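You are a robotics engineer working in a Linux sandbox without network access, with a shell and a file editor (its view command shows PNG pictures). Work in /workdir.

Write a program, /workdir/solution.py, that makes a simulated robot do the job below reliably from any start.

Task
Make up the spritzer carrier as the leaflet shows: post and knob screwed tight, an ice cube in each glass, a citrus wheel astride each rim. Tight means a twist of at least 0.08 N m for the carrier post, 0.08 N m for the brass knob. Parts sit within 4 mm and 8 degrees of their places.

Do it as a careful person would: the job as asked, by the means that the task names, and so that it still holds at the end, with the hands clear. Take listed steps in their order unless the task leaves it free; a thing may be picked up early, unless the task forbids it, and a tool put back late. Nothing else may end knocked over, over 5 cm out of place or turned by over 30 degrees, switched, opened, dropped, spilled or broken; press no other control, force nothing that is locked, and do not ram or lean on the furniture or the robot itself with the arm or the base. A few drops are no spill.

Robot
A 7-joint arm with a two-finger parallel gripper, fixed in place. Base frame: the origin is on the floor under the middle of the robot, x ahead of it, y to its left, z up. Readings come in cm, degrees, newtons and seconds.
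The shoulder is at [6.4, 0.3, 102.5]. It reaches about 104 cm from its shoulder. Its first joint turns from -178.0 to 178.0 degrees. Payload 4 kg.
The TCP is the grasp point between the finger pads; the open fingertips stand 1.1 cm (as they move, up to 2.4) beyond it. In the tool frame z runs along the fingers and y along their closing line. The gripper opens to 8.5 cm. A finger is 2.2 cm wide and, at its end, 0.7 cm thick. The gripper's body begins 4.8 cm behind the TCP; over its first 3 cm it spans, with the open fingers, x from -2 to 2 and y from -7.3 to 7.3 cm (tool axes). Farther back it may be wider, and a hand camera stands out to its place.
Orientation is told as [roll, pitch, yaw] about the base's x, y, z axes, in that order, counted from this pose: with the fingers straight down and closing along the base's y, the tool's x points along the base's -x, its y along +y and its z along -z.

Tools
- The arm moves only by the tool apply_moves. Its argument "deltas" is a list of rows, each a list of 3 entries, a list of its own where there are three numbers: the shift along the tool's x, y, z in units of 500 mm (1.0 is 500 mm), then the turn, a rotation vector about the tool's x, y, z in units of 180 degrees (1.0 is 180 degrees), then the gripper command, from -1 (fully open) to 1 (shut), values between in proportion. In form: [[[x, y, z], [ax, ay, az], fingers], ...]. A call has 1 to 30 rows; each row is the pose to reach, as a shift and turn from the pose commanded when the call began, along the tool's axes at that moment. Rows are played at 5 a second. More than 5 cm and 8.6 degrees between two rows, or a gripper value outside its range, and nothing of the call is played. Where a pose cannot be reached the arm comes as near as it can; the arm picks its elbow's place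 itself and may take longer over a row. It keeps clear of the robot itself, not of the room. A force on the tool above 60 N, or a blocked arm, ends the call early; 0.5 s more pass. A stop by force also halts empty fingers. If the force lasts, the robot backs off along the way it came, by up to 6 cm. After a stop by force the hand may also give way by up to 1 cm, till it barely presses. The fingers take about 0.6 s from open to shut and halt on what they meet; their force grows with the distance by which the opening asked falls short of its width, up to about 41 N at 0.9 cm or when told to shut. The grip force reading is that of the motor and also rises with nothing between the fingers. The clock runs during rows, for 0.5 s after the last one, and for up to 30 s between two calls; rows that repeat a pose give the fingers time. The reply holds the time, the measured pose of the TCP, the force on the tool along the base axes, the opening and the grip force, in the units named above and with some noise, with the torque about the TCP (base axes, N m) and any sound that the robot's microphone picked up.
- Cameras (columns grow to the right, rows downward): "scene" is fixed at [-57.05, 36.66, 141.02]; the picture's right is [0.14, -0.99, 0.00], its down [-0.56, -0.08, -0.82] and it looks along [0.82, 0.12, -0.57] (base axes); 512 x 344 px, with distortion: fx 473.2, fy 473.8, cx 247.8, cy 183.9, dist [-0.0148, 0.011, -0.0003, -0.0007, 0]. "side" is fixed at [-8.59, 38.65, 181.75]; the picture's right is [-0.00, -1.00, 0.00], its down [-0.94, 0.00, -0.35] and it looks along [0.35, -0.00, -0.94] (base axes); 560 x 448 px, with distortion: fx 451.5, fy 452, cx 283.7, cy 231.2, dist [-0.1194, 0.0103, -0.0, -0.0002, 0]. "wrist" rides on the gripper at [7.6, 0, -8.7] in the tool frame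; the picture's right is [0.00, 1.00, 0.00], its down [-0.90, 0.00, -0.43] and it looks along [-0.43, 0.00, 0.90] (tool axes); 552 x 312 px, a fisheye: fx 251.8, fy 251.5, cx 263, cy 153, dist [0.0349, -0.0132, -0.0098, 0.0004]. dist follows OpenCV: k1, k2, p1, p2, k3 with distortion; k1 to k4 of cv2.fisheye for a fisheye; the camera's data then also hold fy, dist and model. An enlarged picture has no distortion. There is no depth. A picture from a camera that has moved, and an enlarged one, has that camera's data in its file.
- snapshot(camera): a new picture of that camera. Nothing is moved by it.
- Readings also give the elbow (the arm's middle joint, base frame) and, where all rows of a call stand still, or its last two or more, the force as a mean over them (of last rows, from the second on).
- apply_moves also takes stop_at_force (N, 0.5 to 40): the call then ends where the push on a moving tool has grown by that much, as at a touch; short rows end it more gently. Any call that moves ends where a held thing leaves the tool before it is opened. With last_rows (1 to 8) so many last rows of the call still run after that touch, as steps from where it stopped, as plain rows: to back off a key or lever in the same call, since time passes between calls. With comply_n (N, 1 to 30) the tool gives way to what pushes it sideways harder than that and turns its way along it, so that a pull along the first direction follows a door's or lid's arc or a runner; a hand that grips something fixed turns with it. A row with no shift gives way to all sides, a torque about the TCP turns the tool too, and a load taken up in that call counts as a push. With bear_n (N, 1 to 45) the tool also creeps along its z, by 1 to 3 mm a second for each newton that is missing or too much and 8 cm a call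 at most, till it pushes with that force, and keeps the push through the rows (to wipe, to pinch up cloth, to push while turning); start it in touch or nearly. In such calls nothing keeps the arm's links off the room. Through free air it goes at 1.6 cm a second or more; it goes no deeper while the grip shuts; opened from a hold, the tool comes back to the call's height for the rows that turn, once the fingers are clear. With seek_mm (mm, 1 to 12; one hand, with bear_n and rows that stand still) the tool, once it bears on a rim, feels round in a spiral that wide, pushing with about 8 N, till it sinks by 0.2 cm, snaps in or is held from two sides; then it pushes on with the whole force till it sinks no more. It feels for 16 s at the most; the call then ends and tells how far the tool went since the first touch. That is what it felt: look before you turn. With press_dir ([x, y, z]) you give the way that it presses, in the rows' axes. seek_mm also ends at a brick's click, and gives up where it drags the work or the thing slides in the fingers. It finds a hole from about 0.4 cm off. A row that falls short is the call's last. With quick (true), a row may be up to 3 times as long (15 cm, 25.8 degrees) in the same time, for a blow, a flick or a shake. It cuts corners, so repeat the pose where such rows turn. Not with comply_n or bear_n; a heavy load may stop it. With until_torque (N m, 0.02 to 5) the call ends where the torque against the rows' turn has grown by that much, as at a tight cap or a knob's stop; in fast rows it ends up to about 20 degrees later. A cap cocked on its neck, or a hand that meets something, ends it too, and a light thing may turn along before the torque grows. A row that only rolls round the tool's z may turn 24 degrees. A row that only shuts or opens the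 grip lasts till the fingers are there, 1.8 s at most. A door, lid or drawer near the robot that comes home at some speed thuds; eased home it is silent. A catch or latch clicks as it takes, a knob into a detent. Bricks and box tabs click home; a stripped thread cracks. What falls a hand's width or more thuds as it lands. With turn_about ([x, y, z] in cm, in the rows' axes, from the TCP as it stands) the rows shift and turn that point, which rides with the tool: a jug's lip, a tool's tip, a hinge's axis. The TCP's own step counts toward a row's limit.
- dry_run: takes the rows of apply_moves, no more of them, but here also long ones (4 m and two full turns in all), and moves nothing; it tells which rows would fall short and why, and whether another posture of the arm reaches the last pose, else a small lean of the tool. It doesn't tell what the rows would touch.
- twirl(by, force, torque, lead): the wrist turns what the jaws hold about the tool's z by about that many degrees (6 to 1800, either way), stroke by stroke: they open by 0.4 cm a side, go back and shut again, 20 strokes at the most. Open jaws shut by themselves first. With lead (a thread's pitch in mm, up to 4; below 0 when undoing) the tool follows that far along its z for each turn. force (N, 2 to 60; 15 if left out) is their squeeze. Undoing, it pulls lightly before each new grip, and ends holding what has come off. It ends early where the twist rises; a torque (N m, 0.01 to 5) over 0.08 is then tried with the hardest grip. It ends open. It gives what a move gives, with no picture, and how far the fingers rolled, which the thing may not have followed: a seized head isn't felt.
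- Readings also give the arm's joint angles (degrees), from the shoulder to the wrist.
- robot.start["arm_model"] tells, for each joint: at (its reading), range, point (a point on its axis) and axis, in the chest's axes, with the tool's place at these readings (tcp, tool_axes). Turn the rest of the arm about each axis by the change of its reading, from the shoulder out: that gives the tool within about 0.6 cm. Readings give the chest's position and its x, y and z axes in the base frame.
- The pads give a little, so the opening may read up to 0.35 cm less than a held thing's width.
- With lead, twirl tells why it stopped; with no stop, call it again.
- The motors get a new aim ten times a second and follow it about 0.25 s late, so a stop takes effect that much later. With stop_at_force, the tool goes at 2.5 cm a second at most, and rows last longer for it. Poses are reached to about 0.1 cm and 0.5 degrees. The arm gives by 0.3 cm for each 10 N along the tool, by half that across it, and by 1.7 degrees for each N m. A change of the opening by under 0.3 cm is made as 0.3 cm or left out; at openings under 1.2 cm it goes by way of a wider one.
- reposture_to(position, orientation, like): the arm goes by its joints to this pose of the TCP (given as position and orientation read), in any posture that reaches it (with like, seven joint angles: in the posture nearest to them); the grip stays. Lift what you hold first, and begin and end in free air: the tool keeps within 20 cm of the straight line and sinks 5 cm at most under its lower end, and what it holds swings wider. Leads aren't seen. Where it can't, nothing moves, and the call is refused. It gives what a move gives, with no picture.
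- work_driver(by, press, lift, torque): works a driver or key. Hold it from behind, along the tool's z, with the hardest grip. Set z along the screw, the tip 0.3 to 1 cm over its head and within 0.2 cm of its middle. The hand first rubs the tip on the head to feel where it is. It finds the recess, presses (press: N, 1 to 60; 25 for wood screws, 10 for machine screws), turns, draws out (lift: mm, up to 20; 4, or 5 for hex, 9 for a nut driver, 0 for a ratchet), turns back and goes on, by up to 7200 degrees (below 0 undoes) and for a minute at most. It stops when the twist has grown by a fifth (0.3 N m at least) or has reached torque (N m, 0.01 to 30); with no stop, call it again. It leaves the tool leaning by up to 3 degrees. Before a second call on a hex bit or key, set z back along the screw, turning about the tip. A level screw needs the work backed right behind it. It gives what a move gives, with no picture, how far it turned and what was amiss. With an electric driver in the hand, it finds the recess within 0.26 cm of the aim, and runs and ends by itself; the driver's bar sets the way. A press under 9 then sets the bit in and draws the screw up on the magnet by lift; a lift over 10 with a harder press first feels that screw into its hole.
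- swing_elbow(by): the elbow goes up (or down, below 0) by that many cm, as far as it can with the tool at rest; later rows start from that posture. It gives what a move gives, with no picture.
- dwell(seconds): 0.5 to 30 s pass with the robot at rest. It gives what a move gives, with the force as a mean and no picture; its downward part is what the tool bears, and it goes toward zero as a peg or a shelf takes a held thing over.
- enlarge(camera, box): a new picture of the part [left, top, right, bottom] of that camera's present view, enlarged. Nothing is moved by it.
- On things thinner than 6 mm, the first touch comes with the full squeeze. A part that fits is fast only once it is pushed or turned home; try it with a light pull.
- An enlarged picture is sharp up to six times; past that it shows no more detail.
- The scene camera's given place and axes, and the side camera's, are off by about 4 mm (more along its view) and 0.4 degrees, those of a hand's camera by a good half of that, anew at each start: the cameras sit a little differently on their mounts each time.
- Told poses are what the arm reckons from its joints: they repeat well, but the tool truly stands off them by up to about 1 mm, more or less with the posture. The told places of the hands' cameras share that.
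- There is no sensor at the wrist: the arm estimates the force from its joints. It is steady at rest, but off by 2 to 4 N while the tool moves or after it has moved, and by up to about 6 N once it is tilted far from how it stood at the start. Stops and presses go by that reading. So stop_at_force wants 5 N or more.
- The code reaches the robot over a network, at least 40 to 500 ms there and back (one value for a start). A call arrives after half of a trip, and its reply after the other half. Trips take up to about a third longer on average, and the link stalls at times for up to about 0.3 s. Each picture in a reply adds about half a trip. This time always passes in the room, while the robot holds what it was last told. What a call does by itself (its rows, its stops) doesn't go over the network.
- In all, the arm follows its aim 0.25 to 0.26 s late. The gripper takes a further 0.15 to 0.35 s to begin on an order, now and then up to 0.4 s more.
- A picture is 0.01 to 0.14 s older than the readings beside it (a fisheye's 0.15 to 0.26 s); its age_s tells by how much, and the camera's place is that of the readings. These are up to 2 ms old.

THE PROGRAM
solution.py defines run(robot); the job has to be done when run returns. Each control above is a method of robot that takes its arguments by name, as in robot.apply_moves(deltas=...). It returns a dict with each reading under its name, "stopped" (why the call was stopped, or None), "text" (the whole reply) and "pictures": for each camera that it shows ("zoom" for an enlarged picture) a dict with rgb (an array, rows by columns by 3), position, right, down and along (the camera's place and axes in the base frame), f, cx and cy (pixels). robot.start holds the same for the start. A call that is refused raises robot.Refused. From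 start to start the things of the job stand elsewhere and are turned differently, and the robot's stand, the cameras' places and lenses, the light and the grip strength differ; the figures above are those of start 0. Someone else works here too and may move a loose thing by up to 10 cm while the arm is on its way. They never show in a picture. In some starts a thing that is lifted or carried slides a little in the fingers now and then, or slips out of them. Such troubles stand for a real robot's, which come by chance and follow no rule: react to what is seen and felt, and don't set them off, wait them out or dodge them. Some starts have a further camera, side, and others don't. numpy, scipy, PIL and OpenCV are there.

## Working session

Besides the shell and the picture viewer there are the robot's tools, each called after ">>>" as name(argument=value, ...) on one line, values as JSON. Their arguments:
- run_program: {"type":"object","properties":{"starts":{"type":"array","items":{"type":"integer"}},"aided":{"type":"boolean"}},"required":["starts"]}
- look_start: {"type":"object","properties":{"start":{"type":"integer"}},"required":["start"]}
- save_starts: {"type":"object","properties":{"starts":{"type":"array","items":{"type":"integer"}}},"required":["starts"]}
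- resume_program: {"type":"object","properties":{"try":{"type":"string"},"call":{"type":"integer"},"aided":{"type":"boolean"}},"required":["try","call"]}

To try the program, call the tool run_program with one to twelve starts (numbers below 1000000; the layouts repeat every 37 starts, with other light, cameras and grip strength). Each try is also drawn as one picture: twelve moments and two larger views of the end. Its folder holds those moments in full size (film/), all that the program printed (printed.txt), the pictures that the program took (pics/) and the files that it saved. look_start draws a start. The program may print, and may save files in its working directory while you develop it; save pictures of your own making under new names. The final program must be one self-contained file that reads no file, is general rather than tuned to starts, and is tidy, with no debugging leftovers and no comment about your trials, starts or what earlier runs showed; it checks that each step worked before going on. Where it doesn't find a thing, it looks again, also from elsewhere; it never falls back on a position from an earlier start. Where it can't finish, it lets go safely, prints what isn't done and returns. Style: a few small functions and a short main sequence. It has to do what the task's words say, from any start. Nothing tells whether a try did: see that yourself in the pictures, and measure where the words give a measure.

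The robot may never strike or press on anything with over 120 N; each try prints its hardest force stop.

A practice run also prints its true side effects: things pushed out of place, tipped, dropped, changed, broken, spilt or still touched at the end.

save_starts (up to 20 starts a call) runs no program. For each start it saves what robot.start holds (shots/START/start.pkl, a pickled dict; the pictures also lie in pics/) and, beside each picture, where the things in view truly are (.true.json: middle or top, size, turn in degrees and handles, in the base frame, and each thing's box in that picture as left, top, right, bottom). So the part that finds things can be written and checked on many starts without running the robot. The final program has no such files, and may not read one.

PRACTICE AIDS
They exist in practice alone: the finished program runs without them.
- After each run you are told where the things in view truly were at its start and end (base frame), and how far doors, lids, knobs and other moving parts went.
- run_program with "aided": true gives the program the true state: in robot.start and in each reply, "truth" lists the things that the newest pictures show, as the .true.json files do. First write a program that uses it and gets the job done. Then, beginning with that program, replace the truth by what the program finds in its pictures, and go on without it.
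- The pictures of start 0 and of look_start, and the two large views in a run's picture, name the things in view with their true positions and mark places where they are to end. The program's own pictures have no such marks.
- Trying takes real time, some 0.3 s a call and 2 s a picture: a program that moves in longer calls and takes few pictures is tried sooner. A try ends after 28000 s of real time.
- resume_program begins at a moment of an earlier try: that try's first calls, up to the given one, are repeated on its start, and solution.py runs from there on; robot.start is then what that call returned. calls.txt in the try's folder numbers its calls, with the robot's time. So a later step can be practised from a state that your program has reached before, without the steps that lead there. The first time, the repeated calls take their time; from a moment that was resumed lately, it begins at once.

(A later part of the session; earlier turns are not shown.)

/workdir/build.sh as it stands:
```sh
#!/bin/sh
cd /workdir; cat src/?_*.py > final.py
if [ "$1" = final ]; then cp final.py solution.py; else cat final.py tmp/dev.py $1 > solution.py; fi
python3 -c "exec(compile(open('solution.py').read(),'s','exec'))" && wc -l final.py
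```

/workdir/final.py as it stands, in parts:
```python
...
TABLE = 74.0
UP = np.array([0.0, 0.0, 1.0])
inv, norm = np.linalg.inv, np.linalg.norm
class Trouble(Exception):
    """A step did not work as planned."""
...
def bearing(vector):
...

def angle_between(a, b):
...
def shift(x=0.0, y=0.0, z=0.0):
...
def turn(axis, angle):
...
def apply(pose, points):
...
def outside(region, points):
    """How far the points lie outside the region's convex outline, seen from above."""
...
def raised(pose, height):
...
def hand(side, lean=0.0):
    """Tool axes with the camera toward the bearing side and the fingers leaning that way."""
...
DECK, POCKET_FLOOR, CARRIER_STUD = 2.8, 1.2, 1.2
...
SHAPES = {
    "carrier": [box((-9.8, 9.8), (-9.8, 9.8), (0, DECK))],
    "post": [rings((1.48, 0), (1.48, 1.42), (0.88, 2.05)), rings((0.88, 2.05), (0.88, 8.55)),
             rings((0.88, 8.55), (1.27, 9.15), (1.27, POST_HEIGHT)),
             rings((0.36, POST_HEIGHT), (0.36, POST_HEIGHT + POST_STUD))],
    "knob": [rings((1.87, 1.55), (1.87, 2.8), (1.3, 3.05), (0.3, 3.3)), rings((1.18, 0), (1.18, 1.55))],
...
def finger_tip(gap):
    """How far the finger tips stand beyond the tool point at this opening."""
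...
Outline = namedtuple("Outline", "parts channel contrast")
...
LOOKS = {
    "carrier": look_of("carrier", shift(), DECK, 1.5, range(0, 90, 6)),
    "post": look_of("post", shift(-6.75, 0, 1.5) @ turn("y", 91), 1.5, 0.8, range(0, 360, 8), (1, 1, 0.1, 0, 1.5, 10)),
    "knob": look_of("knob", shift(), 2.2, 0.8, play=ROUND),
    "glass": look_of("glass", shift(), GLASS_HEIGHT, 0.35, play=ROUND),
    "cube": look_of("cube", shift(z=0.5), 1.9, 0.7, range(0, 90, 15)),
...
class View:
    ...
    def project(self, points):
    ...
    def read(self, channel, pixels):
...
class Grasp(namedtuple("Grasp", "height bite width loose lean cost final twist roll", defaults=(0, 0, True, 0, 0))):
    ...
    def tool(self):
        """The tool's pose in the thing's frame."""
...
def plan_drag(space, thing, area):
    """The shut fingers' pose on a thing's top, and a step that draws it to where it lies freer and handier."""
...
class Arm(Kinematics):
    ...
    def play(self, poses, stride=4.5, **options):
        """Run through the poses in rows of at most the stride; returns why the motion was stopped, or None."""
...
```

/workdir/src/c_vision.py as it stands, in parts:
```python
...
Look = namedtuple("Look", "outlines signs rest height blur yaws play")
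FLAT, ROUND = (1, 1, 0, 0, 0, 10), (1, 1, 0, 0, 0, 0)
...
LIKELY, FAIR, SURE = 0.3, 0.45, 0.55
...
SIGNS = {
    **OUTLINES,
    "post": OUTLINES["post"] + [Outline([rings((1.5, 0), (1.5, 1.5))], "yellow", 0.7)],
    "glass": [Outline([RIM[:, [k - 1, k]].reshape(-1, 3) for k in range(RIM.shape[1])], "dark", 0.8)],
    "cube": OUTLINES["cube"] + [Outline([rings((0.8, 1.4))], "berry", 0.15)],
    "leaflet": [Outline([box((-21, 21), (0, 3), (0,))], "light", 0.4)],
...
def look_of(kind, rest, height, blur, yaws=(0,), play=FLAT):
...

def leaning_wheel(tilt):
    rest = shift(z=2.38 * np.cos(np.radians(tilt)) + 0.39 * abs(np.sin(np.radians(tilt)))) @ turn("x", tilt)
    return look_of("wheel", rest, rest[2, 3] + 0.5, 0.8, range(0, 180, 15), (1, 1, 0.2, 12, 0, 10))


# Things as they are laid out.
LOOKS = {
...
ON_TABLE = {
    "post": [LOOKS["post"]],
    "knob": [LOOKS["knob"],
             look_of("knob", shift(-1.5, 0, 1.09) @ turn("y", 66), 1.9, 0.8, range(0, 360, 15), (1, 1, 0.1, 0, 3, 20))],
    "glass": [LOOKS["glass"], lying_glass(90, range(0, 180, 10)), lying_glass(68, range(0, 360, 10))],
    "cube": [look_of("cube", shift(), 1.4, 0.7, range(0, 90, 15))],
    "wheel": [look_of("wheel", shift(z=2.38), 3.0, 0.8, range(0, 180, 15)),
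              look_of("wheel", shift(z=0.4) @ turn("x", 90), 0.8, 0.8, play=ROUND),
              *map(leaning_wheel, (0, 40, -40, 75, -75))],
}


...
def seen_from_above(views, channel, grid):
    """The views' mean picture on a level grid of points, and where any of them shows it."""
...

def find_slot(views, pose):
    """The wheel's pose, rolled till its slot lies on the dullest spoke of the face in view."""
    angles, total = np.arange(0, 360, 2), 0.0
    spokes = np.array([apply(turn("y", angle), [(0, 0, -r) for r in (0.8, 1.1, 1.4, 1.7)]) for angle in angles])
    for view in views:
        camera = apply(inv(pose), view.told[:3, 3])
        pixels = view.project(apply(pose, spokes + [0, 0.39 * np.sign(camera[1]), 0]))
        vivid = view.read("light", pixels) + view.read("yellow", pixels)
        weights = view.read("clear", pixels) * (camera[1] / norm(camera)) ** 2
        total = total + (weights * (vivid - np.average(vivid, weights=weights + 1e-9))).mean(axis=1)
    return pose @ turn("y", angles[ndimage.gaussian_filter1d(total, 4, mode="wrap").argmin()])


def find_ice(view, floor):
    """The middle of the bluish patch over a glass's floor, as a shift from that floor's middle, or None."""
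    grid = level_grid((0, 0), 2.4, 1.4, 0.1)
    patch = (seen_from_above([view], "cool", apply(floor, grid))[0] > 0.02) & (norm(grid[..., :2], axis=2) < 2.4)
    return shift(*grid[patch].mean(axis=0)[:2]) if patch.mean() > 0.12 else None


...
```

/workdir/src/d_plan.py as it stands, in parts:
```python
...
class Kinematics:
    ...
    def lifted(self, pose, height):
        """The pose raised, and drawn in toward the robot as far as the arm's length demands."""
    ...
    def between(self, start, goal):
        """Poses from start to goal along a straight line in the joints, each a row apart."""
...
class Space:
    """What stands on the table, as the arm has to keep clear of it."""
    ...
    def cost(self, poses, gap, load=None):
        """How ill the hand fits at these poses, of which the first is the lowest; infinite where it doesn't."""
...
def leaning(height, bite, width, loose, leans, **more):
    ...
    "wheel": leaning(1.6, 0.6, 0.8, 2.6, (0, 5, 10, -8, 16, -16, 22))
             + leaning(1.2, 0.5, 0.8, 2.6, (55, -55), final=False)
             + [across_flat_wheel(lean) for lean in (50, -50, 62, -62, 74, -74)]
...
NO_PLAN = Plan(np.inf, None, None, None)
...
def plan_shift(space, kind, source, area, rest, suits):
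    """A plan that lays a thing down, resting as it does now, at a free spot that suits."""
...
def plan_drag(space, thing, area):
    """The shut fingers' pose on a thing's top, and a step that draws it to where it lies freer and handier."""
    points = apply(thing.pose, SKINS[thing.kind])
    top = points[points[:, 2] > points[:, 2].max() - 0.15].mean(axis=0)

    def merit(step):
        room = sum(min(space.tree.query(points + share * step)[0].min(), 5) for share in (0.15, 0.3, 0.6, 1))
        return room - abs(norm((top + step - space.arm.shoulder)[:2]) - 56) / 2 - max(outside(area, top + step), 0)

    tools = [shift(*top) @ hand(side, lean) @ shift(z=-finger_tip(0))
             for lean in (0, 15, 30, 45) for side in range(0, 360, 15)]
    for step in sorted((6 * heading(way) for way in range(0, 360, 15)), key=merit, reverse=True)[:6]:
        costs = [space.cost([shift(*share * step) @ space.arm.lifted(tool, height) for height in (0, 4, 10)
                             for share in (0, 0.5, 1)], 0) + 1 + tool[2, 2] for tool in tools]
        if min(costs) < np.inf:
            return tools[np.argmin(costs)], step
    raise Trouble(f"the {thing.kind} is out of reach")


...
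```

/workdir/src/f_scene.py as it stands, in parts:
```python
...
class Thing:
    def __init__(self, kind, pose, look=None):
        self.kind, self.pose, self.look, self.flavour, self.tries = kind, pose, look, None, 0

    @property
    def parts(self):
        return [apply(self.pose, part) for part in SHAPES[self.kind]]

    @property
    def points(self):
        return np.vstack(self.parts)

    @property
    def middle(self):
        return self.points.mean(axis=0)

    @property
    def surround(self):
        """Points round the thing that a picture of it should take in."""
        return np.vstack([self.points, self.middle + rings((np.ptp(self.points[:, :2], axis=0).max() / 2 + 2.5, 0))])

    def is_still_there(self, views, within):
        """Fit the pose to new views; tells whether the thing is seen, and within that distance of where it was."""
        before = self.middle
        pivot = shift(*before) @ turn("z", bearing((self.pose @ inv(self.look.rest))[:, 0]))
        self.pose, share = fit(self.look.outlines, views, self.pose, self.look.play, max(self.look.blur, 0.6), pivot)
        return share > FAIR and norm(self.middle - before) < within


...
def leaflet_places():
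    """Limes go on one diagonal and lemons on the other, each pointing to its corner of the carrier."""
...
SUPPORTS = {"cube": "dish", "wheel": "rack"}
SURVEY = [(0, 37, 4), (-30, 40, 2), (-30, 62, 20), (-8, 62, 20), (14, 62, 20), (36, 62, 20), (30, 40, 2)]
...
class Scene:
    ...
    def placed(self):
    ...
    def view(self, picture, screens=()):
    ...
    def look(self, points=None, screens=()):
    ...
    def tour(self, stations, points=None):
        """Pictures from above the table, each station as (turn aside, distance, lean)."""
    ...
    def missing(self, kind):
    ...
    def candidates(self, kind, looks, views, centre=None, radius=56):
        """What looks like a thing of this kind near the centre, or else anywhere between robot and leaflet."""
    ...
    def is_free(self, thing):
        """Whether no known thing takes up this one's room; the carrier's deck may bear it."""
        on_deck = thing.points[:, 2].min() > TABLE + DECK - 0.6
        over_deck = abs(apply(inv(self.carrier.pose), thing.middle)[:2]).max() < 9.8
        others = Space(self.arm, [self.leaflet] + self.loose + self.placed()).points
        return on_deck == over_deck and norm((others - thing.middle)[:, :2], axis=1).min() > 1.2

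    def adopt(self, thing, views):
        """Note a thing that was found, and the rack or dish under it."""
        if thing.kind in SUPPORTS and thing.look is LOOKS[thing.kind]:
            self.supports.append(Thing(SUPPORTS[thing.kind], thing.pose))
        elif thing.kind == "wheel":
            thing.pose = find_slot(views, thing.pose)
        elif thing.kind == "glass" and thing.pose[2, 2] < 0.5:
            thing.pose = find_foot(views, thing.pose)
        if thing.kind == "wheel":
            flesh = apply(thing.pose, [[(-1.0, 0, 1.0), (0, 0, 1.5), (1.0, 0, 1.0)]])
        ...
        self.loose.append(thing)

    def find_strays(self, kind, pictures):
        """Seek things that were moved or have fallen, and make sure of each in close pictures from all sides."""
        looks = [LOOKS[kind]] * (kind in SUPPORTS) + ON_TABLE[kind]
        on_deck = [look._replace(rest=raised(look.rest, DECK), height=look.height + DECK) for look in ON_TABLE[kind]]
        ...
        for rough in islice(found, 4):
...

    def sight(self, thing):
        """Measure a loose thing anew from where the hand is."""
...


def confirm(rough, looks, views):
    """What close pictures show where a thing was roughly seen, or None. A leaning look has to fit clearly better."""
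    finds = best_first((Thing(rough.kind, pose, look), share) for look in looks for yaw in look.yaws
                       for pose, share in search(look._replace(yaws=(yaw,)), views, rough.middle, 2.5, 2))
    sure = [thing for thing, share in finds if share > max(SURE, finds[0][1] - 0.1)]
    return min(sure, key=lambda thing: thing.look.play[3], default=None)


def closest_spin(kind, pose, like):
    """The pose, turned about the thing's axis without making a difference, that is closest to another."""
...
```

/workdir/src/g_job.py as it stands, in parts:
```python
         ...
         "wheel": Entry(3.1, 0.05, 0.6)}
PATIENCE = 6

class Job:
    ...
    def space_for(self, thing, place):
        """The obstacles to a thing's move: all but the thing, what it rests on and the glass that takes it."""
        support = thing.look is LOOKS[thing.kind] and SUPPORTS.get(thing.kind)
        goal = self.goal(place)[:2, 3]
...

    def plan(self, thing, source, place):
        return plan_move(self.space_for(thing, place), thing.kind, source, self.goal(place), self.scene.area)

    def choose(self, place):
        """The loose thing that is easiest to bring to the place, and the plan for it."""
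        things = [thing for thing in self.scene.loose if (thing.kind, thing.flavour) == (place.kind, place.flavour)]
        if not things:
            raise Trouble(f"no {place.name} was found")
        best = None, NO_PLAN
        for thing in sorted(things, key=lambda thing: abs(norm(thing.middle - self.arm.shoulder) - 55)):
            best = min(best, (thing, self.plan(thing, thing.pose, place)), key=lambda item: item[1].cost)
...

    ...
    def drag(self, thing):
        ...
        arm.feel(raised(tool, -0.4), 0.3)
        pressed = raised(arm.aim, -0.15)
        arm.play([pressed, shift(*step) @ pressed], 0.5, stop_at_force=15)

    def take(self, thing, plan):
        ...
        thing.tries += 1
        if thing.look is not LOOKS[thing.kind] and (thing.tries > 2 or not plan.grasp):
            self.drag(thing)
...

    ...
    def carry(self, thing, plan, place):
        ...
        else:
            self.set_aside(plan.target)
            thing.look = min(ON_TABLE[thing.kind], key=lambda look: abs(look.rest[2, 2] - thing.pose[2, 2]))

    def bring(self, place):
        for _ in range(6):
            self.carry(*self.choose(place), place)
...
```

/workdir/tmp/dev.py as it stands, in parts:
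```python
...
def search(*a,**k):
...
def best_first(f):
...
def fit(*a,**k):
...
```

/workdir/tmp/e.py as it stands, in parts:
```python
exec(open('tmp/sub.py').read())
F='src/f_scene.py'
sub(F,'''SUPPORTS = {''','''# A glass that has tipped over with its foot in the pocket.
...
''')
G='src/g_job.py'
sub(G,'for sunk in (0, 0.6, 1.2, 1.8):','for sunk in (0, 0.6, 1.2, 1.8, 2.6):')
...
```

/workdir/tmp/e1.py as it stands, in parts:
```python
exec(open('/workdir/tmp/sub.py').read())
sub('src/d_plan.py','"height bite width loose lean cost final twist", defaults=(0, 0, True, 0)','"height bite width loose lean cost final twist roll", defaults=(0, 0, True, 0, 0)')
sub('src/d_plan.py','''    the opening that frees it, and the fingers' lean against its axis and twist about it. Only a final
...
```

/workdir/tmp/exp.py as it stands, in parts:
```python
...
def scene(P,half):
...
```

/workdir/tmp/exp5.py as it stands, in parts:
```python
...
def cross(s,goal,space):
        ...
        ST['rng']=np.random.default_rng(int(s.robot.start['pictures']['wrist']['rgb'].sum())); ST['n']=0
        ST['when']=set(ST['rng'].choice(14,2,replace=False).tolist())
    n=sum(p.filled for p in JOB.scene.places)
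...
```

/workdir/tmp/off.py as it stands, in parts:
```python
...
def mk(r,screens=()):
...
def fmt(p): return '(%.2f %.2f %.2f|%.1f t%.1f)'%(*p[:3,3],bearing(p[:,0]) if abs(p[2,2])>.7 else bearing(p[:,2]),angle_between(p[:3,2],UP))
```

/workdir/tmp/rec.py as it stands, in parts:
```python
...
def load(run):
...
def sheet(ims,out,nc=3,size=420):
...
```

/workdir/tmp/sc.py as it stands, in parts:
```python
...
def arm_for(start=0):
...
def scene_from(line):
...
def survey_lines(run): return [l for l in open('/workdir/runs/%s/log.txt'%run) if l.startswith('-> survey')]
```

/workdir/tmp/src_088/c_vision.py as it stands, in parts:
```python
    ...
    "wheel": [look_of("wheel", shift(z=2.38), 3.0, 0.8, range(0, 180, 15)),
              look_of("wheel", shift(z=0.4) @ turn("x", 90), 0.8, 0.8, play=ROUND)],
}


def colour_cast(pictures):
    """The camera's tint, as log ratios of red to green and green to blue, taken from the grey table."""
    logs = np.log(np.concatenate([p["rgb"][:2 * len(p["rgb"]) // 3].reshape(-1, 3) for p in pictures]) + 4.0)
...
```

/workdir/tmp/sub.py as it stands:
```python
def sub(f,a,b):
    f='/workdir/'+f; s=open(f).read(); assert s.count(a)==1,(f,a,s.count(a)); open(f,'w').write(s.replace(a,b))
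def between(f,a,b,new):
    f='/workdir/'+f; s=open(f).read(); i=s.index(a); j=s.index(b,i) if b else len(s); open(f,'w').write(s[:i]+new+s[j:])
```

```bash
cd /workdir && for s in 233 240 232; do echo == $s; awk '/DROP wheel/{f=1} f' runs/093_start$s/log.txt | grep "confirm\|adopt\|Looking\|stop_at_force': 15\|close_on\|lower\|-> sight" | grep -v TROUBLE | head -26 | cut -c1-165; done
```

```text
== 233
Looking again: DROP wheel.
  -> confirm [ 76.47  38.43  76.58] -> (76.57 38.39 76.38|16.5 t0.0) best [('(76.52 38.43 76.46|17.0 t1.2)', '0.83')]
  -> adopt lime [ 76.57  38.39  76.38] (76.57 38.39 76.38|-163.5 t62.0) 
  #454 apply_m 13 {'stop_at_force': 15} t 1271.2 r905 [74.0, 31.76, 80.99] F [-0.8, 1.3, 0.2] gap 0.0 25.0 q18,56,-3,68,-19,28,40 
Looking again: the wheel had to be dragged out.
  #485 apply_m 14 {'stop_at_force': 15} t 1333.4 r937 [73.93, 31.74, 81.01] F [-1.6, 0.4, -0.4] gap 0.0 24.1 q14,57,-12,68,-5,28,30 
Looking again: the wheel had to be dragged out.
  #516 apply_m 13 {'stop_at_force': 15} t 1394.7 r968 [73.93, 31.74, 80.89] F [-1.9, -0.4, 0.2] gap 0.0 24.8 q14,57,-12,68,-5,28,31 
Looking again: the wheel had to be dragged out.
  #547 apply_m 13 {'stop_at_force': 15} t 1456.0 r1000 [73.96, 32.11, 81.09] F [-1.1, -0.2, -0.5] gap 0.0 23.7 q14,57,-12,68,-5,28,30 
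Looking again: the wheel had to be dragged out.
  #578 apply_m 13 {'stop_at_force': 15} t 1517.4 r1029 [73.99, 31.86, 80.9] F [-0.9, -0.3, 0.0] gap 0.0 25.3 q14,57,-11,67,-6,28,32 
Looking again: the wheel had to be dragged out.
== 240
Looking again: DROP wheel.
  -> confirm [ 45.39  29.62  74.79] -> (45.39 29.55 74.61|-28.8 t86.8) best [('(45.39 29.55 74.61|-28.8 t86.8)', '0.92')]
  -> adopt lemon [ 45.39  29.55  74.61] (45.39 29.55 74.61|161.2 t93.3) 
 close_on wheel (62.52 16.89 76.95|49.0 t0.0) cost 0.1 (1.6, 0.6, 0.8, 2.6, 0, 0.0, True, 0, 0)
  -> sight 0.96 [ 62.59  16.87  76.95] 
  -> lower 0.13
 close_on wheel (45.39 29.55 74.61|161.2 t93.3) cost 9.3 (0, 0.2, 4.76, 5.8, 90, 5, False, 90, 180)
  -> sight 0.90 [ 45.44  29.57  74.68] 
 close_on wheel (23.15 53.39 76.07|72.2 t40.0) cost 3.3 (1.6, 0.6, 0.8, 2.6, 0, 0.0, True, 0, 0)
Looking again: the wheel is no longer where it was.
  -> confirm [ 21.31  52.72  75.02] -> (21.29 52.94 74.40|-90.0 t90.0) best [('(21.28 52.93 74.52|-158.4 t95.6)', '0.86')]
  -> adopt lemon [ 21.29  52.94  74.4 ] (21.29 52.94 74.40|128.0 t90.0) 
 close_on wheel (21.29 52.94 74.40|128.0 t90.0) cost 6.9 (np.float64(-0.8746008915679694), np.float64(-0.358366364689819), 4.76, 5.8, 62, 3, False, 90, 0)
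  -> sight 0.77 [ 21.29  52.96  74.4 ] 
 close_on wheel (29.15 51.39 76.38|-114.2 t0.0) cost 0.6 (1.6, 0.6, 0.8, 2.6, 0, 0.0, True, 0, 0)
  -> sight 0.95 [ 29.03  51.31  76.38] 
Looking again: DROP wheel.
  -> confirm [ 13.33  44.79  76.44] -> (13.38 44.73 76.38|129.5 t0.0) best [('(13.38 44.73 76.38|129.5 t0.0)', '0.83')]
  -> adopt lemon [ 13.38  44.73  76.38] (13.38 44.73 76.38|129.5 t4.0) 
 close_on wheel (13.38 44.73 76.38|129.5 t4.0) cost 0.6 (1.6, 0.6, 0.8, 2.6, 0, 0.0, True, 0, 0)
  -> sight 0.95 [ 13.38  44.78  76.38] 
  -> lower 3.19
  -> lower 3.27
  -> lower 3.22
Looking again: the wheel does not go into its place.
 close_on wheel (13.42 44.71 76.38|130.7 t4.0) cost 0.6 (1.6, 0.6, 0.8, 2.6, 0, 0.0, True, 0, 0)
== 232
Looking again: DROP wheel.
  -> confirm [ 62.37  37.3   79.18] -> (62.27 37.27 79.18|70.6 t0.0) best [('(62.26 37.28 79.09|70.1 t0.8)', '0.85')]
  -> confirm [ 62.78  34.84  79.18] -> (62.31 37.17 79.18|70.4 t0.0) best [('(62.31 37.18 79.16|70.5 t0.9)', '0.88')]
  -> adopt lemon [ 62.31  37.17  79.18] (62.31 37.17 79.18|70.4 t34.0) 
 close_on wheel (74.31 16.28 76.95|30.6 t0.0) cost 0.9 (1.6, 0.6, 0.8, 2.6, 0, 0.0, True, 0, 0)
  -> sight 0.95 [ 74.29  16.17  76.95] 
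  -> lower 0.19
 close_on wheel (66.15 29.57 76.95|33.1 t0.0) cost 0.4 (1.6, 0.6, 0.8, 2.6, 5, 0.4166666666666667, True, 0, 0)
  -> sight 0.95 [ 66.14  29.43  76.95] 
  -> lower 0.68
  -> lower 0.64
  -> lower 0.65
Looking again: the wheel does not go into its place.
 close_on wheel (66.15 29.45 76.95|31.4 t0.0) cost 0.4 (1.6, 0.6, 0.8, 2.6, 0, 0.0, True, 0, 0)
  -> sight 0.95 [ 66.05  29.41  76.95] 
  -> lower 0.56
Looking again: the lime wheel is not in its place.
  -> confirm [ 64.03  35.35  76.95] -> None best [('(61.16 34.95 79.18|4.3 t0.0)', '0.52')]
  -> confirm [ 64.26  35.26  76.37] -> None best [('(62.23 35.00 76.59|-174.3 t0.7)', '0.44')]
  -> confirm [ 64.32  35.34  76.38] -> None best [('(62.23 34.91 76.95|-175.4 t0.0)', '0.46')]
 close_on wheel (71.57 20.58 76.95|33.1 t0.0) cost 0.4 (1.6, 0.6, 0.8, 2.6, 5, 0.4166666666666667, True, 0, 0)
  -> sight 0.95 [ 71.56  20.56  76.95] 
  -> lower 1.60
  -> lower 1.63
  -> lower 1.66
Looking again: the wheel does not go into its place.
```

```bash
cd /workdir && sed -n '/drag/,+8p' runs/093_start233/log.txt | head -9 | cut -c1-230; python3 - <<'E'
exec(open('/workdir/tmp/off.py').read())
ims=[]
for s,xyz,frm in ((233,(76.57,38.4,76.4),0.5),(240,(13.38,44.73,76.4),0.5),(232,(62.3,37.2,79.2),0.3)):
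    R=rec.load('093_start%d'%s); best=[]
    ii=[i for i,r in enumerate(R) if 'find_strays' in r['where']]
    ii={233:ii[-7:],240:ii[-7:],232:ii[7:21]}[s]
    for i in ii:
        r=R[i]; v=mk(r); u=v.project(np.array([xyz]))[0]; h,w=r['rgb'].shape[:2]
        d=norm(v.told[:3,3]-xyz); rad=int(6*v.f/d)
        if rad*0.4<u[0]<w-rad*0.4 and rad*0.4<u[1]<h-rad*0.4 and v.read('clear',u[None,None])[0,0]>.5: best.append((v.f/d,i,u,rad,v.told[:3,3]))
    best.sort(key=lambda b:-b[0]); ch=[]
    for b in best:
        if all(norm(b[4]-c[4])>8 for c in ch): ch.append(b)
    for b in (ch*4)[:4]:
        r=R[b[1]]; ims.append(cv2.getRectSubPix(r['rgb'],(2*b[3],2*b[3]),tuple(map(float,b[2]))))
    print(s,[b[1] for b in ch],ii)
rec.sheet(ims,'/workdir/tmp/a.png',4,250)
E
```

```text
 drag 
  #450 apply_m 22  t 1260.9 r902 [75.53, 37.5, 98.09] F [-1.3, -0.3, -0.4] gap 0.0 25.2 q25,52,3,44,-16,56,26 
  #451 apply_m 7  t 1263.1 r902 [75.48, 37.58, 83.68] F [-2.6, -0.9, -0.3] gap 0.0 25.0 q25,58,1,56,-19,37,33 
  #452 apply_m 12 {'stop_at_force': 6} t 1266.5 r903 [75.48, 37.61, 81.08] F [-1.1, -1.2, 0.3] gap 0.0 24.9 q24,60,0,58,-19,33,34 ['stopped in row 12: the force on the tool changed by as much as was asked; the commanded pose now l
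  #453 apply_m 3 {'stop_at_force': 6} t 1268.0 r904 [75.55, 37.55, 81.07] F [-1.8, 0.2, 1.2] gap 0.0 25.3 q24,60,0,58,-19,33,33 ['stopped in row 3: the force on the tool changed by as much as was asked; the commanded pose now lies
  #454 apply_m 13 {'stop_at_force': 15} t 1271.2 r905 [74.0, 31.76, 80.99] F [-0.8, 1.3, 0.2] gap 0.0 25.0 q18,56,-3,68,-19,28,40 
 TROUBLE in fill the wheel had to be dragged out
Looking again: the wheel had to be dragged out.
recover 
233 [116, 117, 118, 120, 119] [114, 115, 116, 117, 118, 119, 120]
240 [174, 172, 173, 168, 169] [168, 169, 170, 171, 172, 173, 174]
232 [114, 113, 108, 109, 110] [104, 105, 106, 107, 108, 109, 110, 111, 112, 113, 114, 115, 116, 117]
```

View /workdir/tmp/a.png

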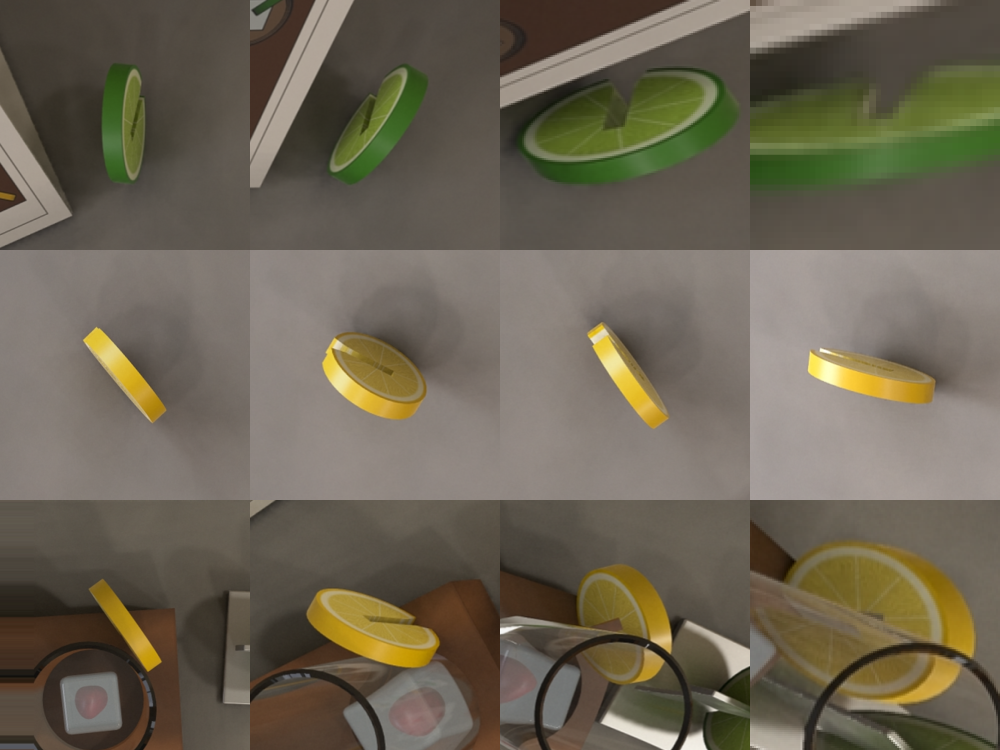

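```bash
cd /workdir && awk '/DROP post/{f=1} f' runs/093_start231/log.txt | grep "confirm\|adopt\|Looking\|search \['post" | grep -v TROUBLE | head -10 | cut -c1-165; python3 - <<'E'
exec(open('/workdir/tmp/off.py').read())
R=rec.load('093_start231'); xyz=np.array((39.9,35.2,77.9)); best=[]; ims=[]
for i,r in enumerate(R):
    if i<len(R)*0.6: continue
    v=mk(r); u=v.project(np.array([xyz]))[0]; h,w=r['rgb'].shape[:2]
    d=norm(v.told[:3,3]-xyz); rad=int(11*v.f/d)
    if rad*0.6<u[0]<w-rad*0.6 and rad*0.6<u[1]<h-rad*0.6 and v.read('clear',u[None,None])[0,0]>.5: best.append((v.f/d,i,u,rad,v.told[:3,3]))
best.sort(key=lambda b:-b[0]); ch=[]
for b in best:
    if all(norm(b[4]-c[4])>8 for c in ch): ch.append(b)
for b in ch[:3]: ims.append(cv2.getRectSubPix(R[b[1]]['rgb'],(2*b[3],2*b[3]),tuple(map(float,b[2]))))
print([b[1] for b in ch]); rec.sheet(ims,'/workdir/tmp/a.png',3,300)
E
```

```text
Looking again: DROP post.
  search ['post'] 1.5 17,-14:0.16
  search ['post'] 4.3 36,41:0.45 46,51:0.21
  -> confirm [ 39.84  34.95  78.1 ] -> None best [('(35.91 40.65 77.40|-54.7 t86.3)', '0.48')]
  -> confirm [ 40.69  46.28  78.18] -> None best [('(46.14 50.74 75.40|-142.7 t89.8)', '0.18')]
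  search ['post'] 1.5 19,-12:0.18 23,-17:0.03
  search ['post'] 4.3 44,30:0.21 46,51:0.16
  -> confirm [ 39.94  35.87  78.12] -> None best [('(35.90 40.70 77.45|-54.7 t86.3)', '0.52')]
Looking again: no post was found.
  search ['post'] 1.5 16,-14:0.14
[170, 167, 135, 132, 145, 137, 129, 126, 130]
```

View /workdir/tmp/a.png

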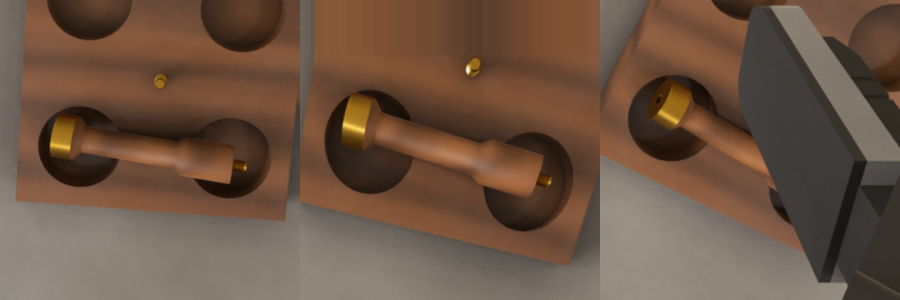

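```bash
cd /workdir && cat > tmp/pd.py <<'E'
exec(open('/workdir/tmp/off.py').read())
R=rec.load('093_start231'); ii=[i for i,r in enumerate(R) if 'find_strays' in r['where']]
for k in (0,14):
    vs=[mk(R[i]) for i in ii[k:k+7]]
    l=LOOKS['post']; l=l._replace(rest=raised(l.rest,DECK),height=l.height+DECK)
    p,q=best_first(f for y in l.yaws for f in search(l._replace(yaws=(y,)),vs,np.array((39.9,35.2,78)),2.5,2))[0]
    piv=shift(*apply(p,[0,0,6.75]))@turn('z',bearing(p[:,2]))
    for ch,c in (('warm',.5),('warm',.25),('warm',.12),('light',.4),('light',.2),('yellow',.3),('yellow',.15),('red',.15)):
        o=[Outline(SHAPES['post'],ch,c)]
        p2,q2=fit(o,vs,p,(1,1,0.3,0,3,10),0.8,piv)
        print(k,ch,c,fmt(p2),'%.2f'%q2,'single',' '.join('%.2f'%fit(o,[v],p2,l.play,0.8,piv)[1] for v in vs))
E
python3 tmp/pd.py; grep -l "adopt post" runs/0[6-9]*/log.txt | while read f; do grep -H "adopt post" $f | cut -c1-110; done | awk '$0 ~ / 7[7-9]\.[0-9]+ *\]/' | head
```

```text
0 warm 0.5 (34.05 34.30 78.31|13.5 t91.3) 0.07 single 0.19 0.07 0.00 0.00 0.00 0.00 0.05
0 warm 0.25 (34.02 34.63 78.41|-0.6 t91.4) 0.10 single 0.21 0.07 0.00 0.00 0.00 0.00 0.10
0 warm 0.12 (34.12 34.47 78.20|5.3 t91.0) 0.16 single 0.21 0.24 0.00 0.00 0.00 0.00 0.11
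0 light 0.4 (34.62 34.58 78.33|4.1 t92.9) 0.11 single 0.11 0.11 0.00 0.00 0.00 0.00 0.16
0 light 0.2 (34.43 34.46 78.12|7.9 t92.5) 0.09 single 0.10 0.13 0.00 0.00 0.00 0.00 0.15
0 yellow 0.3 (34.05 34.31 78.29|14.2 t91.6) 0.08 single 0.18 0.06 0.00 0.00 0.00 0.00 0.09
0 yellow 0.15 (34.14 34.51 78.10|5.9 t89.5) 0.09 single 0.13 0.11 0.00 0.00 0.00 0.00 0.07
0 red 0.15 (34.09 34.33 78.11|13.4 t90.2) 0.09 single 0.19 0.08 0.00 0.00 0.00 0.00 0.07
14 warm 0.5 (35.89 40.73 77.33|-54.9 t85.5) 0.52 single 0.60 0.62 0.00 0.56 0.53 0.00 0.44
14 warm 0.25 (35.86 40.74 77.34|-54.8 t85.9) 0.68 single 0.84 0.71 0.00 0.71 0.63 0.00 0.64
14 warm 0.12 (35.88 40.74 77.34|-54.8 t85.9) 0.72 single 0.88 0.71 0.00 0.75 0.69 0.00 0.65
14 light 0.4 (35.98 40.69 77.36|-54.8 t85.3) 0.84 single 0.90 0.84 0.00 0.80 0.59 0.00 0.85
14 light 0.2 (35.98 40.69 77.36|-54.8 t85.3) 0.85 single 0.91 0.84 0.00 0.82 0.70 0.00 0.85
14 yellow 0.3 (35.93 40.72 77.27|-55.1 t85.1) 0.85 single 0.89 0.75 0.00 0.92 0.77 0.00 0.80
14 yellow 0.15 (35.93 40.72 77.28|-55.1 t85.1) 0.90 single 0.96 0.85 0.00 0.96 0.86 0.00 0.86
14 red 0.15 (35.91 40.73 77.31|-55.1 t85.5) 0.77 single 0.88 0.65 0.00 0.77 0.80 0.00 0.74
```

```bash
cd /workdir && python3 - <<'E'
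exec(open('tmp/sub.py').read())
sub('src/c_vision.py','''look_of("wheel", shift(z=0.4) @ turn("x", 90), 0.8, 0.8, play=ROUND),
              *map(leaning_wheel, (0, 40, -40, 75, -75))],
}
''','''look_of("wheel", shift(z=0.4) @ turn("x", 90), 0.8, 0.8, play=ROUND)],
}
# Things that have fallen against something, or onto the carrier's wood.
ASKEW = {"post": [leaning_post(tilt) for tilt in (90, 72, 108)],
         "wheel": [leaning_wheel(tilt) for tilt in (0, 40, -40, 75, -75)]}
''')
sub('src/c_vision.py','''def leaning_wheel(tilt):''','''def leaning_post(tilt):
    height, outlines = 1.2 + 6.25 * abs(np.cos(np.radians(tilt))), [Outline(SHAPES["post"], "yellow", 0.3)]
    return Look(outlines, outlines + SIGNS["post"][1:], shift(z=height) @ turn("y", tilt) @ shift(z=-6.25), height,
                0.8, range(0, 360, 8), (1, 1, 0.4, 0, 6, 10))


def leaning_wheel(tilt):''')
sub('src/c_vision.py','''# Things as they are laid out.''','''def on_deck(looks):
    return [look._replace(rest=raised(look.rest, DECK), height=look.height + DECK) for look in looks]


# Things as they are laid out.''')
between('src/c_vision.py','def find_slot(','def find_ice(','''def find_slot(views, pose):
    """The flat wheel's pose, rolled till its slot lies on the dullest spoke of its upper face."""
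    angles = np.arange(0, 360, 2)
    spokes = np.array([apply(turn("y", angle), [(0, 0.39, -r) for r in (0.8, 1.1, 1.4, 1.7)]) for angle in angles])
    vivid = sum(seen_from_above(views, channel, apply(pose, spokes))[0] for channel in ("light", "yellow"))
    return pose @ turn("y", angles[ndimage.gaussian_filter1d(vivid.mean(axis=1), 4, mode="wrap").argmin()])


''')
between('src/f_scene.py','        looks = [LOOKS[kind]] * (kind in SUPPORTS)','    def sight(','''        level, askew = [LOOKS[kind]] * (kind in SUPPORTS) + ON_TABLE[kind], ASKEW.get(kind, [])
        known = [self.leaflet] + self.supports + self.loose + self.placed()
        screens = [part for thing in known if thing.kind != SUPPORTS.get(kind) for part in thing.parts]
        found = (self.candidates(kind, level + askew, [self.view(p, screens + self.carrier.parts) for p in pictures])
                 + self.candidates(kind, on_deck(ON_TABLE[kind] + askew), [self.view(p, screens) for p in pictures],
                                   self.carrier.middle, 12))
        tried = []
        for rough, share in best_first(found):
            if self.missing(kind) <= 0 or share < 0.2 or len(tried) == 4:
                return
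            is_new = all(norm(rough.middle - middle) > 1.5 for middle in tried)
            if is_new and outside(self.area, rough.middle) < 15 and self.is_free(rough):
                tried.append(rough.middle)
                views = [self.view(picture, screens) for picture in self.tour(SURVEY, rough.surround)]
                thing = (confirm(rough, level + on_deck(ON_TABLE[kind]), views)
                         or confirm(rough, askew + on_deck(askew), views))
                if thing and self.is_free(thing):
                    self.adopt(thing, views)

''')
between('src/f_scene.py','def confirm(','def closest_spin(','''def confirm(rough, looks, views):
    """What close pictures show where a thing was roughly seen, tried at every yaw, or None."""
    finds = best_first((Thing(rough.kind, pose, look), share) for look in looks for yaw in look.yaws
                       for pose, share in search(look._replace(yaws=(yaw,)), views, rough.middle, 2.5, 2))
    return next((thing for thing, share in finds if share > SURE), None)


''')
sub('src/f_scene.py','''        on_deck = thing.points[:, 2].min() > TABLE + DECK - 0.6
        over_deck = abs(apply(inv(self.carrier.pose), thing.middle)[:2]).max() < 9.8
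        others = Space(self.arm, [self.leaflet] + self.loose + self.placed()).points
        return on_deck == over_deck and norm((others - thing.middle)[:, :2], axis=1).min() > 1.2
''','''        inset = 9.8 - abs(apply(inv(self.carrier.pose), thing.middle)[:2]).max()
        is_borne = inset > -0.3 if thing.points[:, 2].min() > TABLE + POCKET_FLOOR else inset < 0.3
        return is_borne and Space(self.arm, [self.leaflet] + self.loose + self.placed()).room(thing.middle) > 1.2
''')
sub('src/f_scene.py','''        elif thing.kind == "wheel":
            thing.pose = find_slot(views, thing.pose)
''','''        elif thing.kind == "wheel" and thing.look.rest[2, 1] > 0.99:
            thing.pose = find_slot(views, thing.pose)
        elif thing.kind == "wheel":
            thing.hides_slot = True
''')
sub('src/f_scene.py','self.kind, self.pose, self.look, self.flavour, self.tries = kind, pose, look, None, 0','''self.kind, self.pose, self.look = kind, pose, look
        self.flavour, self.hides_slot, self.tries = None, False, 0''')
sub('src/f_scene.py','''    @property
    def surround(self):''','''    @property
    def is_stray(self):
        """Whether it lies otherwise than such things are laid out."""
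        return self.look is not LOOKS[self.kind]

    @property
    def surround(self):''')
sub('src/f_scene.py','if thing.kind in SUPPORTS and thing.look is LOOKS[thing.kind]:','if thing.kind in SUPPORTS and not thing.is_stray:')
sub('src/g_job.py','support = thing.look is LOOKS[thing.kind] and SUPPORTS.get(thing.kind)','support = not thing.is_stray and SUPPORTS.get(thing.kind)')
sub('src/g_job.py','if thing.look is not LOOKS[thing.kind] and (thing.tries > 2','if thing.is_stray and (thing.tries > 2')
sub('src/g_job.py','''    def plan(self, thing, source, place):
''','''    def plan(self, thing, source, place):
        """A fallen wheel whose slot cannot be seen is first let go in the open, so that it topples onto a face."""
        if thing.hides_slot:
            space = self.scene.space(lambda other: other is thing)
            return plan_shift(space, "wheel", source, self.scene.area, leaning_wheel(40).rest, lambda spot: True)
''')
sub('src/g_job.py','''        """The loose thing that is easiest to bring to the place, and the plan for it."""''','''        """The loose thing that is easiest to bring to the place, strays first, and the plan for it."""''')
sub('src/g_job.py','''        best = None, NO_PLAN
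        for thing in sorted(things''','''        things, best = [thing for thing in things if thing.is_stray] or things, (None, NO_PLAN)
        for thing in sorted(things''')
sub('src/g_job.py','''            thing.look = min(ON_TABLE[thing.kind], key=lambda look: abs(look.rest[2, 2] - thing.pose[2, 2]))
''','''            thing.look = min(ON_TABLE[thing.kind], key=lambda look: abs(look.rest[2, 2] - thing.pose[2, 2]))
        if thing.hides_slot:
            raise Trouble("the wheel had to be laid flat")
''')
sub('src/g_job.py','raised(arm.aim, -0.15)\n        arm.play([pressed, shift(*step) @ pressed], 0.5, stop_at_force=15)','raised(arm.aim, -0.25)\n        arm.play([pressed, shift(*step) @ pressed], 0.5, stop_at_force=20)')
sub('src/g_job.py','PATIENCE = 6','PATIENCE = 8')
sub('src/d_plan.py','leaning(1.2, 0.5, 0.8, 2.6, (55, -55), final=False)','leaning(1.2, 0.5, 0.8, 2.6, (35, -35, 55, -55), final=False)')
E
grep -n "is_free" -A6 src/f_scene.py | sed -n 1,40p | grep -n "def is_free" -A5
```

```text
9:258:    def is_free(self, thing):
10-259-        """Whether no known thing takes up this one's room; the carrier's deck may bear it."""
11-260-        inset = 9.8 - abs(apply(inv(self.carrier.pose), thing.middle)[:2]).max()
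12-261-        is_borne = inset > -0.3 if thing.points[:, 2].min() > TABLE + POCKET_FLOOR else inset < 0.3
13-262-        return is_borne and Space(self.arm, [self.leaflet] + self.loose + self.placed()).room(thing.middle) > 1.2
14-263-
```

```bash
cd /workdir && python3 - <<'E'
exec(open('tmp/sub.py').read())
sub('src/f_scene.py','''        is_borne = inset > -0.3 if thing.points[:, 2].min() > TABLE + POCKET_FLOOR else inset < 0.3
        return is_borne and Space(self.arm, [self.leaflet] + self.loose + self.placed()).room(thing.middle) > 1.2
''','''        is_borne = inset > -1 if thing.points[:, 2].min() > TABLE + POCKET_FLOOR else inset < 1
        others = Space(self.arm, [self.leaflet] + self.loose + self.placed()).points
        return is_borne and norm((others - thing.middle)[:, :2], axis=1).min() > 1.2
''')
E
./build.sh; cat > tmp/t9.py <<'E'
exec(open('/workdir/tmp/sc.py').read())
import glob
# find_slot old vs new on flat wheels with truth; confirm on recorded tours
def tours(run):
    R=rec.load(run); ii=[i for i,r in enumerate(R) if 'find_strays' in r['where']]
    return [[mk(R[i]) for i in ii[k:k+7]] for k in range(0,len(ii),7)]
def conf(kind,c,vs):
    level,askew=[LOOKS[kind]]*(kind in SUPPORTS)+ON_TABLE[kind],ASKEW.get(kind,[])
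    r=Thing(kind,shift()); r.pose=shift(*(np.array(c)-r.middle))
    t=confirm(r,level+on_deck(ON_TABLE[kind]),vs) or confirm(r,askew+on_deck(askew),vs)
    if t and kind=='wheel' and t.look.rest[2,1]>.99: t.pose=find_slot(vs,t.pose)
    return t and (fmt(t.pose),t.look.play,t.look.rest[2,1].round(2))
for run,kind,k,c in (('093_start231','post',2,(39.9,35.2,78)),('091_start2','wheel',2,(32.9,47.4,74.4)),('091_start5','wheel',1,(59.2,38.8,74.4)),('091_start7','wheel',1,(28.6,54,74.4)),
   ('093_start240','wheel',-3,(45.4,29.6,74.6)),('093_start240','wheel',-2,(21.3,52.9,74.4)),('093_start240','wheel',-1,(13.4,44.7,76.4)),('090_start240','wheel',1,(44.4,28,76.6)),('090_start234','wheel',0,(60.8,31.2,77)),('088_start223','wheel',-1,(57.8,51.5,74.4))):
    print(run,conf(kind,c,tours(run)[k]))
arm=arm_for(0)
for run,extra in (('093_start233',shift(76.57,38.39,76.38)@turn('z',16.5)),('093_start232',shift(62.31,37.17,79.18)@turn('z',70.4)),('090_start232',shift(63.97,34.42,76.38)@turn('z',48)),('090_start231',shift(69.14,17.09,76.38)@turn('z',41)),('090_start240',shift(44.39,28.04,76.62)@turn('z',26)@turn('x',-17))):
    L=survey_lines(run); th0=scene_from(L[0]); th=scene_from(L[1]); car=th[0]
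    area=np.vstack([th0[0].points,th0[-1].points[:4],*(t.middle for t in th0[1:-1] if t.kind not in('rack','dish'))])
    things=[car,th0[-1]]+[t for t in th0 if t.kind in('rack','dish')]+[Thing(p.kind,car.pose@p.offset) for p in leaflet_places() if p.kind!='wheel']
    sp=Space(arm,things); t=time.time(); p=plan_shift(sp,'wheel',extra,area,leaning_wheel(40).rest,lambda s:True)
    print(run,p.cost,p.grasp,p.target is not None and fmt(p.target),'%.1fs'%(time.time()-t))
    try: tool,step=plan_drag(sp,Thing('wheel',extra),area); print('  drag',step,angle_between(tool[:3,2],-UP))
    except Trouble as e: print(e)
E
python3 tmp/t9.py
```

```text
1635 final.pybash: 19165 Killed                     python3 tmp/t9.py
```

```bash
cd /workdir && sed -i 's/return \[\[mk(R\[i\]) for i in ii\[k:k+7\]\] for k in range(0,len(ii),7)\]/return [[R[i] for i in ii[k:k+7]] for k in range(0,len(ii),7)]/; s/conf(kind,c,tours(run)\[k\])/conf(kind,c,[mk(r) for r in tours(run)[k]])/' tmp/t9.py && python3 tmp/t9.py
```

```text
093_start231 ('(35.92 40.75 77.51|-55.1 t86.6)', (1, 1, 0.1, 0, 1.5, 10), np.float64(0.0))
091_start2 ('(32.93 47.37 74.40|-102.0 t90.0)', (1, 1, 0, 0, 0, 0), np.float64(1.0))
091_start5 ('(59.14 38.75 74.40|136.0 t90.0)', (1, 1, 0, 0, 0, 0), np.float64(1.0))
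091_start7 ('(28.67 53.91 74.40|-18.0 t90.0)', (1, 1, 0, 0, 0, 0), np.float64(1.0))
093_start240 ('(45.40 29.53 74.40|160.0 t90.0)', (1, 1, 0, 0, 0, 0), np.float64(1.0))
093_start240 ('(21.29 52.94 74.40|128.0 t90.0)', (1, 1, 0, 0, 0, 0), np.float64(1.0))
093_start240 ('(13.38 44.73 76.38|129.6 t0.0)', (1, 1, 0, 0, 0, 10), np.float64(0.0))
090_start240 ('(44.36 28.01 76.64|27.1 t17.9)', (1, 1, 0.2, 12, 0, 10), np.float64(0.0))
090_start234 ('(60.83 31.19 76.95|32.6 t0.0)', (1, 1, 0, 0, 0, 10), np.float64(0.0))
088_start223 ('(57.87 51.48 74.40|-4.0 t90.0)', (1, 1, 0, 0, 0, 0), np.float64(1.0))
093_start233 5.183870138181643 Grasp(height=1.6, bite=0.6, width=0.8, loose=2.6, lean=16, cost=1.3333333333333333, final=True, twist=0, roll=0) (17.97 54.81 76.07|77.7 t40.0) 0.3s
  drag [-1.55 -5.8   0.  ] 29.999999999999993
093_start232 inf None False 0.4s
the wheel is out of reach
090_start232 inf None False 0.3s
  drag [-4.24 -4.24  0.  ] 14.999999999999996
090_start231 2.8193990050531395 Grasp(height=1.6, bite=0.6, width=0.8, loose=2.6, lean=0, cost=0.0, final=True, twist=0, roll=0) (18.00 54.67 76.07|77.6 t40.0) 0.5s
  drag [-5.8   1.55  0.  ] 0.0
090_start240 4.737391248403529 Grasp(height=1.6, bite=0.6, width=0.8, loose=2.6, lean=0, cost=0.0, final=True, twist=0, roll=0) (23.15 53.36 76.07|72.2 t40.0) 0.8s
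  drag [ 1.55  5.8   0.  ] 0.0
```

```bash
cd /workdir && python3 - <<'E'
exec(open('tmp/sub.py').read())
sub('src/d_plan.py','''    tools = [shift(*top) @ hand(side, lean) @ shift(z=-finger_tip(0))
             for lean in (0, 15, 30, 45) for side in range(0, 360, 15)]
''','''    tools = [shift(*top) @ hand(side, lean) @ shift(aside, 0, -finger_tip(0)) for side in range(0, 360, 15)
             for lean, aside in ((0, 0), (0, 0.7), (0, -0.7), (15, 0.7), (30, 0.7), (45, 0.7), (-15, -0.7))]
''')
sub('src/d_plan.py','''        costs = [space.cost([shift(*share * step) @ space.arm.lifted(tool, height) for height in (0, 4, 10)
                             for share in (0, 0.5, 1)], 0) + 1 + tool[2, 2] for tool in tools]
''','''        costs = [space.cost([shift(*share * step) @ space.arm.lifted(tool, height) for height in (0, 4, 10)
                             for share in (0, 0.5, 1)], 0) + norm(tool[:2, 3] - top[:2]) / 4 for tool in tools]
''')
E
./build.sh tmp/exp5.py; python3 tmp/t9.py | tail -10 | grep -A1 "232\|233" | cut -c1-100
cat > tmp/exp7.py <<'E'
exec_when={10,11,12,13}
E
sed "s/ST\['when'\]=set(ST\['rng'\].choice(14,2,replace=False).tolist())/ST['when']=set((10+ST['rng'].choice(4,2,replace=False)).tolist())/" tmp/exp5.py > tmp/exp7.py; grep -n "when'\]=" tmp/exp7.py; ./build.sh tmp/exp7.py
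```

```text
1635 final.py
093_start233 5.183870138181643 Grasp(height=1.6, bite=0.6, width=0.8, loose=2.6, lean=16, cost=1.333
  drag [-1.55 -5.8   0.  ] 29.999999999999993
093_start232 inf None False 0.4s
  drag [-0. -6.  0.] 0.0
090_start232 inf None False 0.3s
  drag [-4.24 -4.24  0.  ] 44.999999999999986
6:        ST['when']=set((10+ST['rng'].choice(4,2,replace=False)).tolist())
1635 final.py
```

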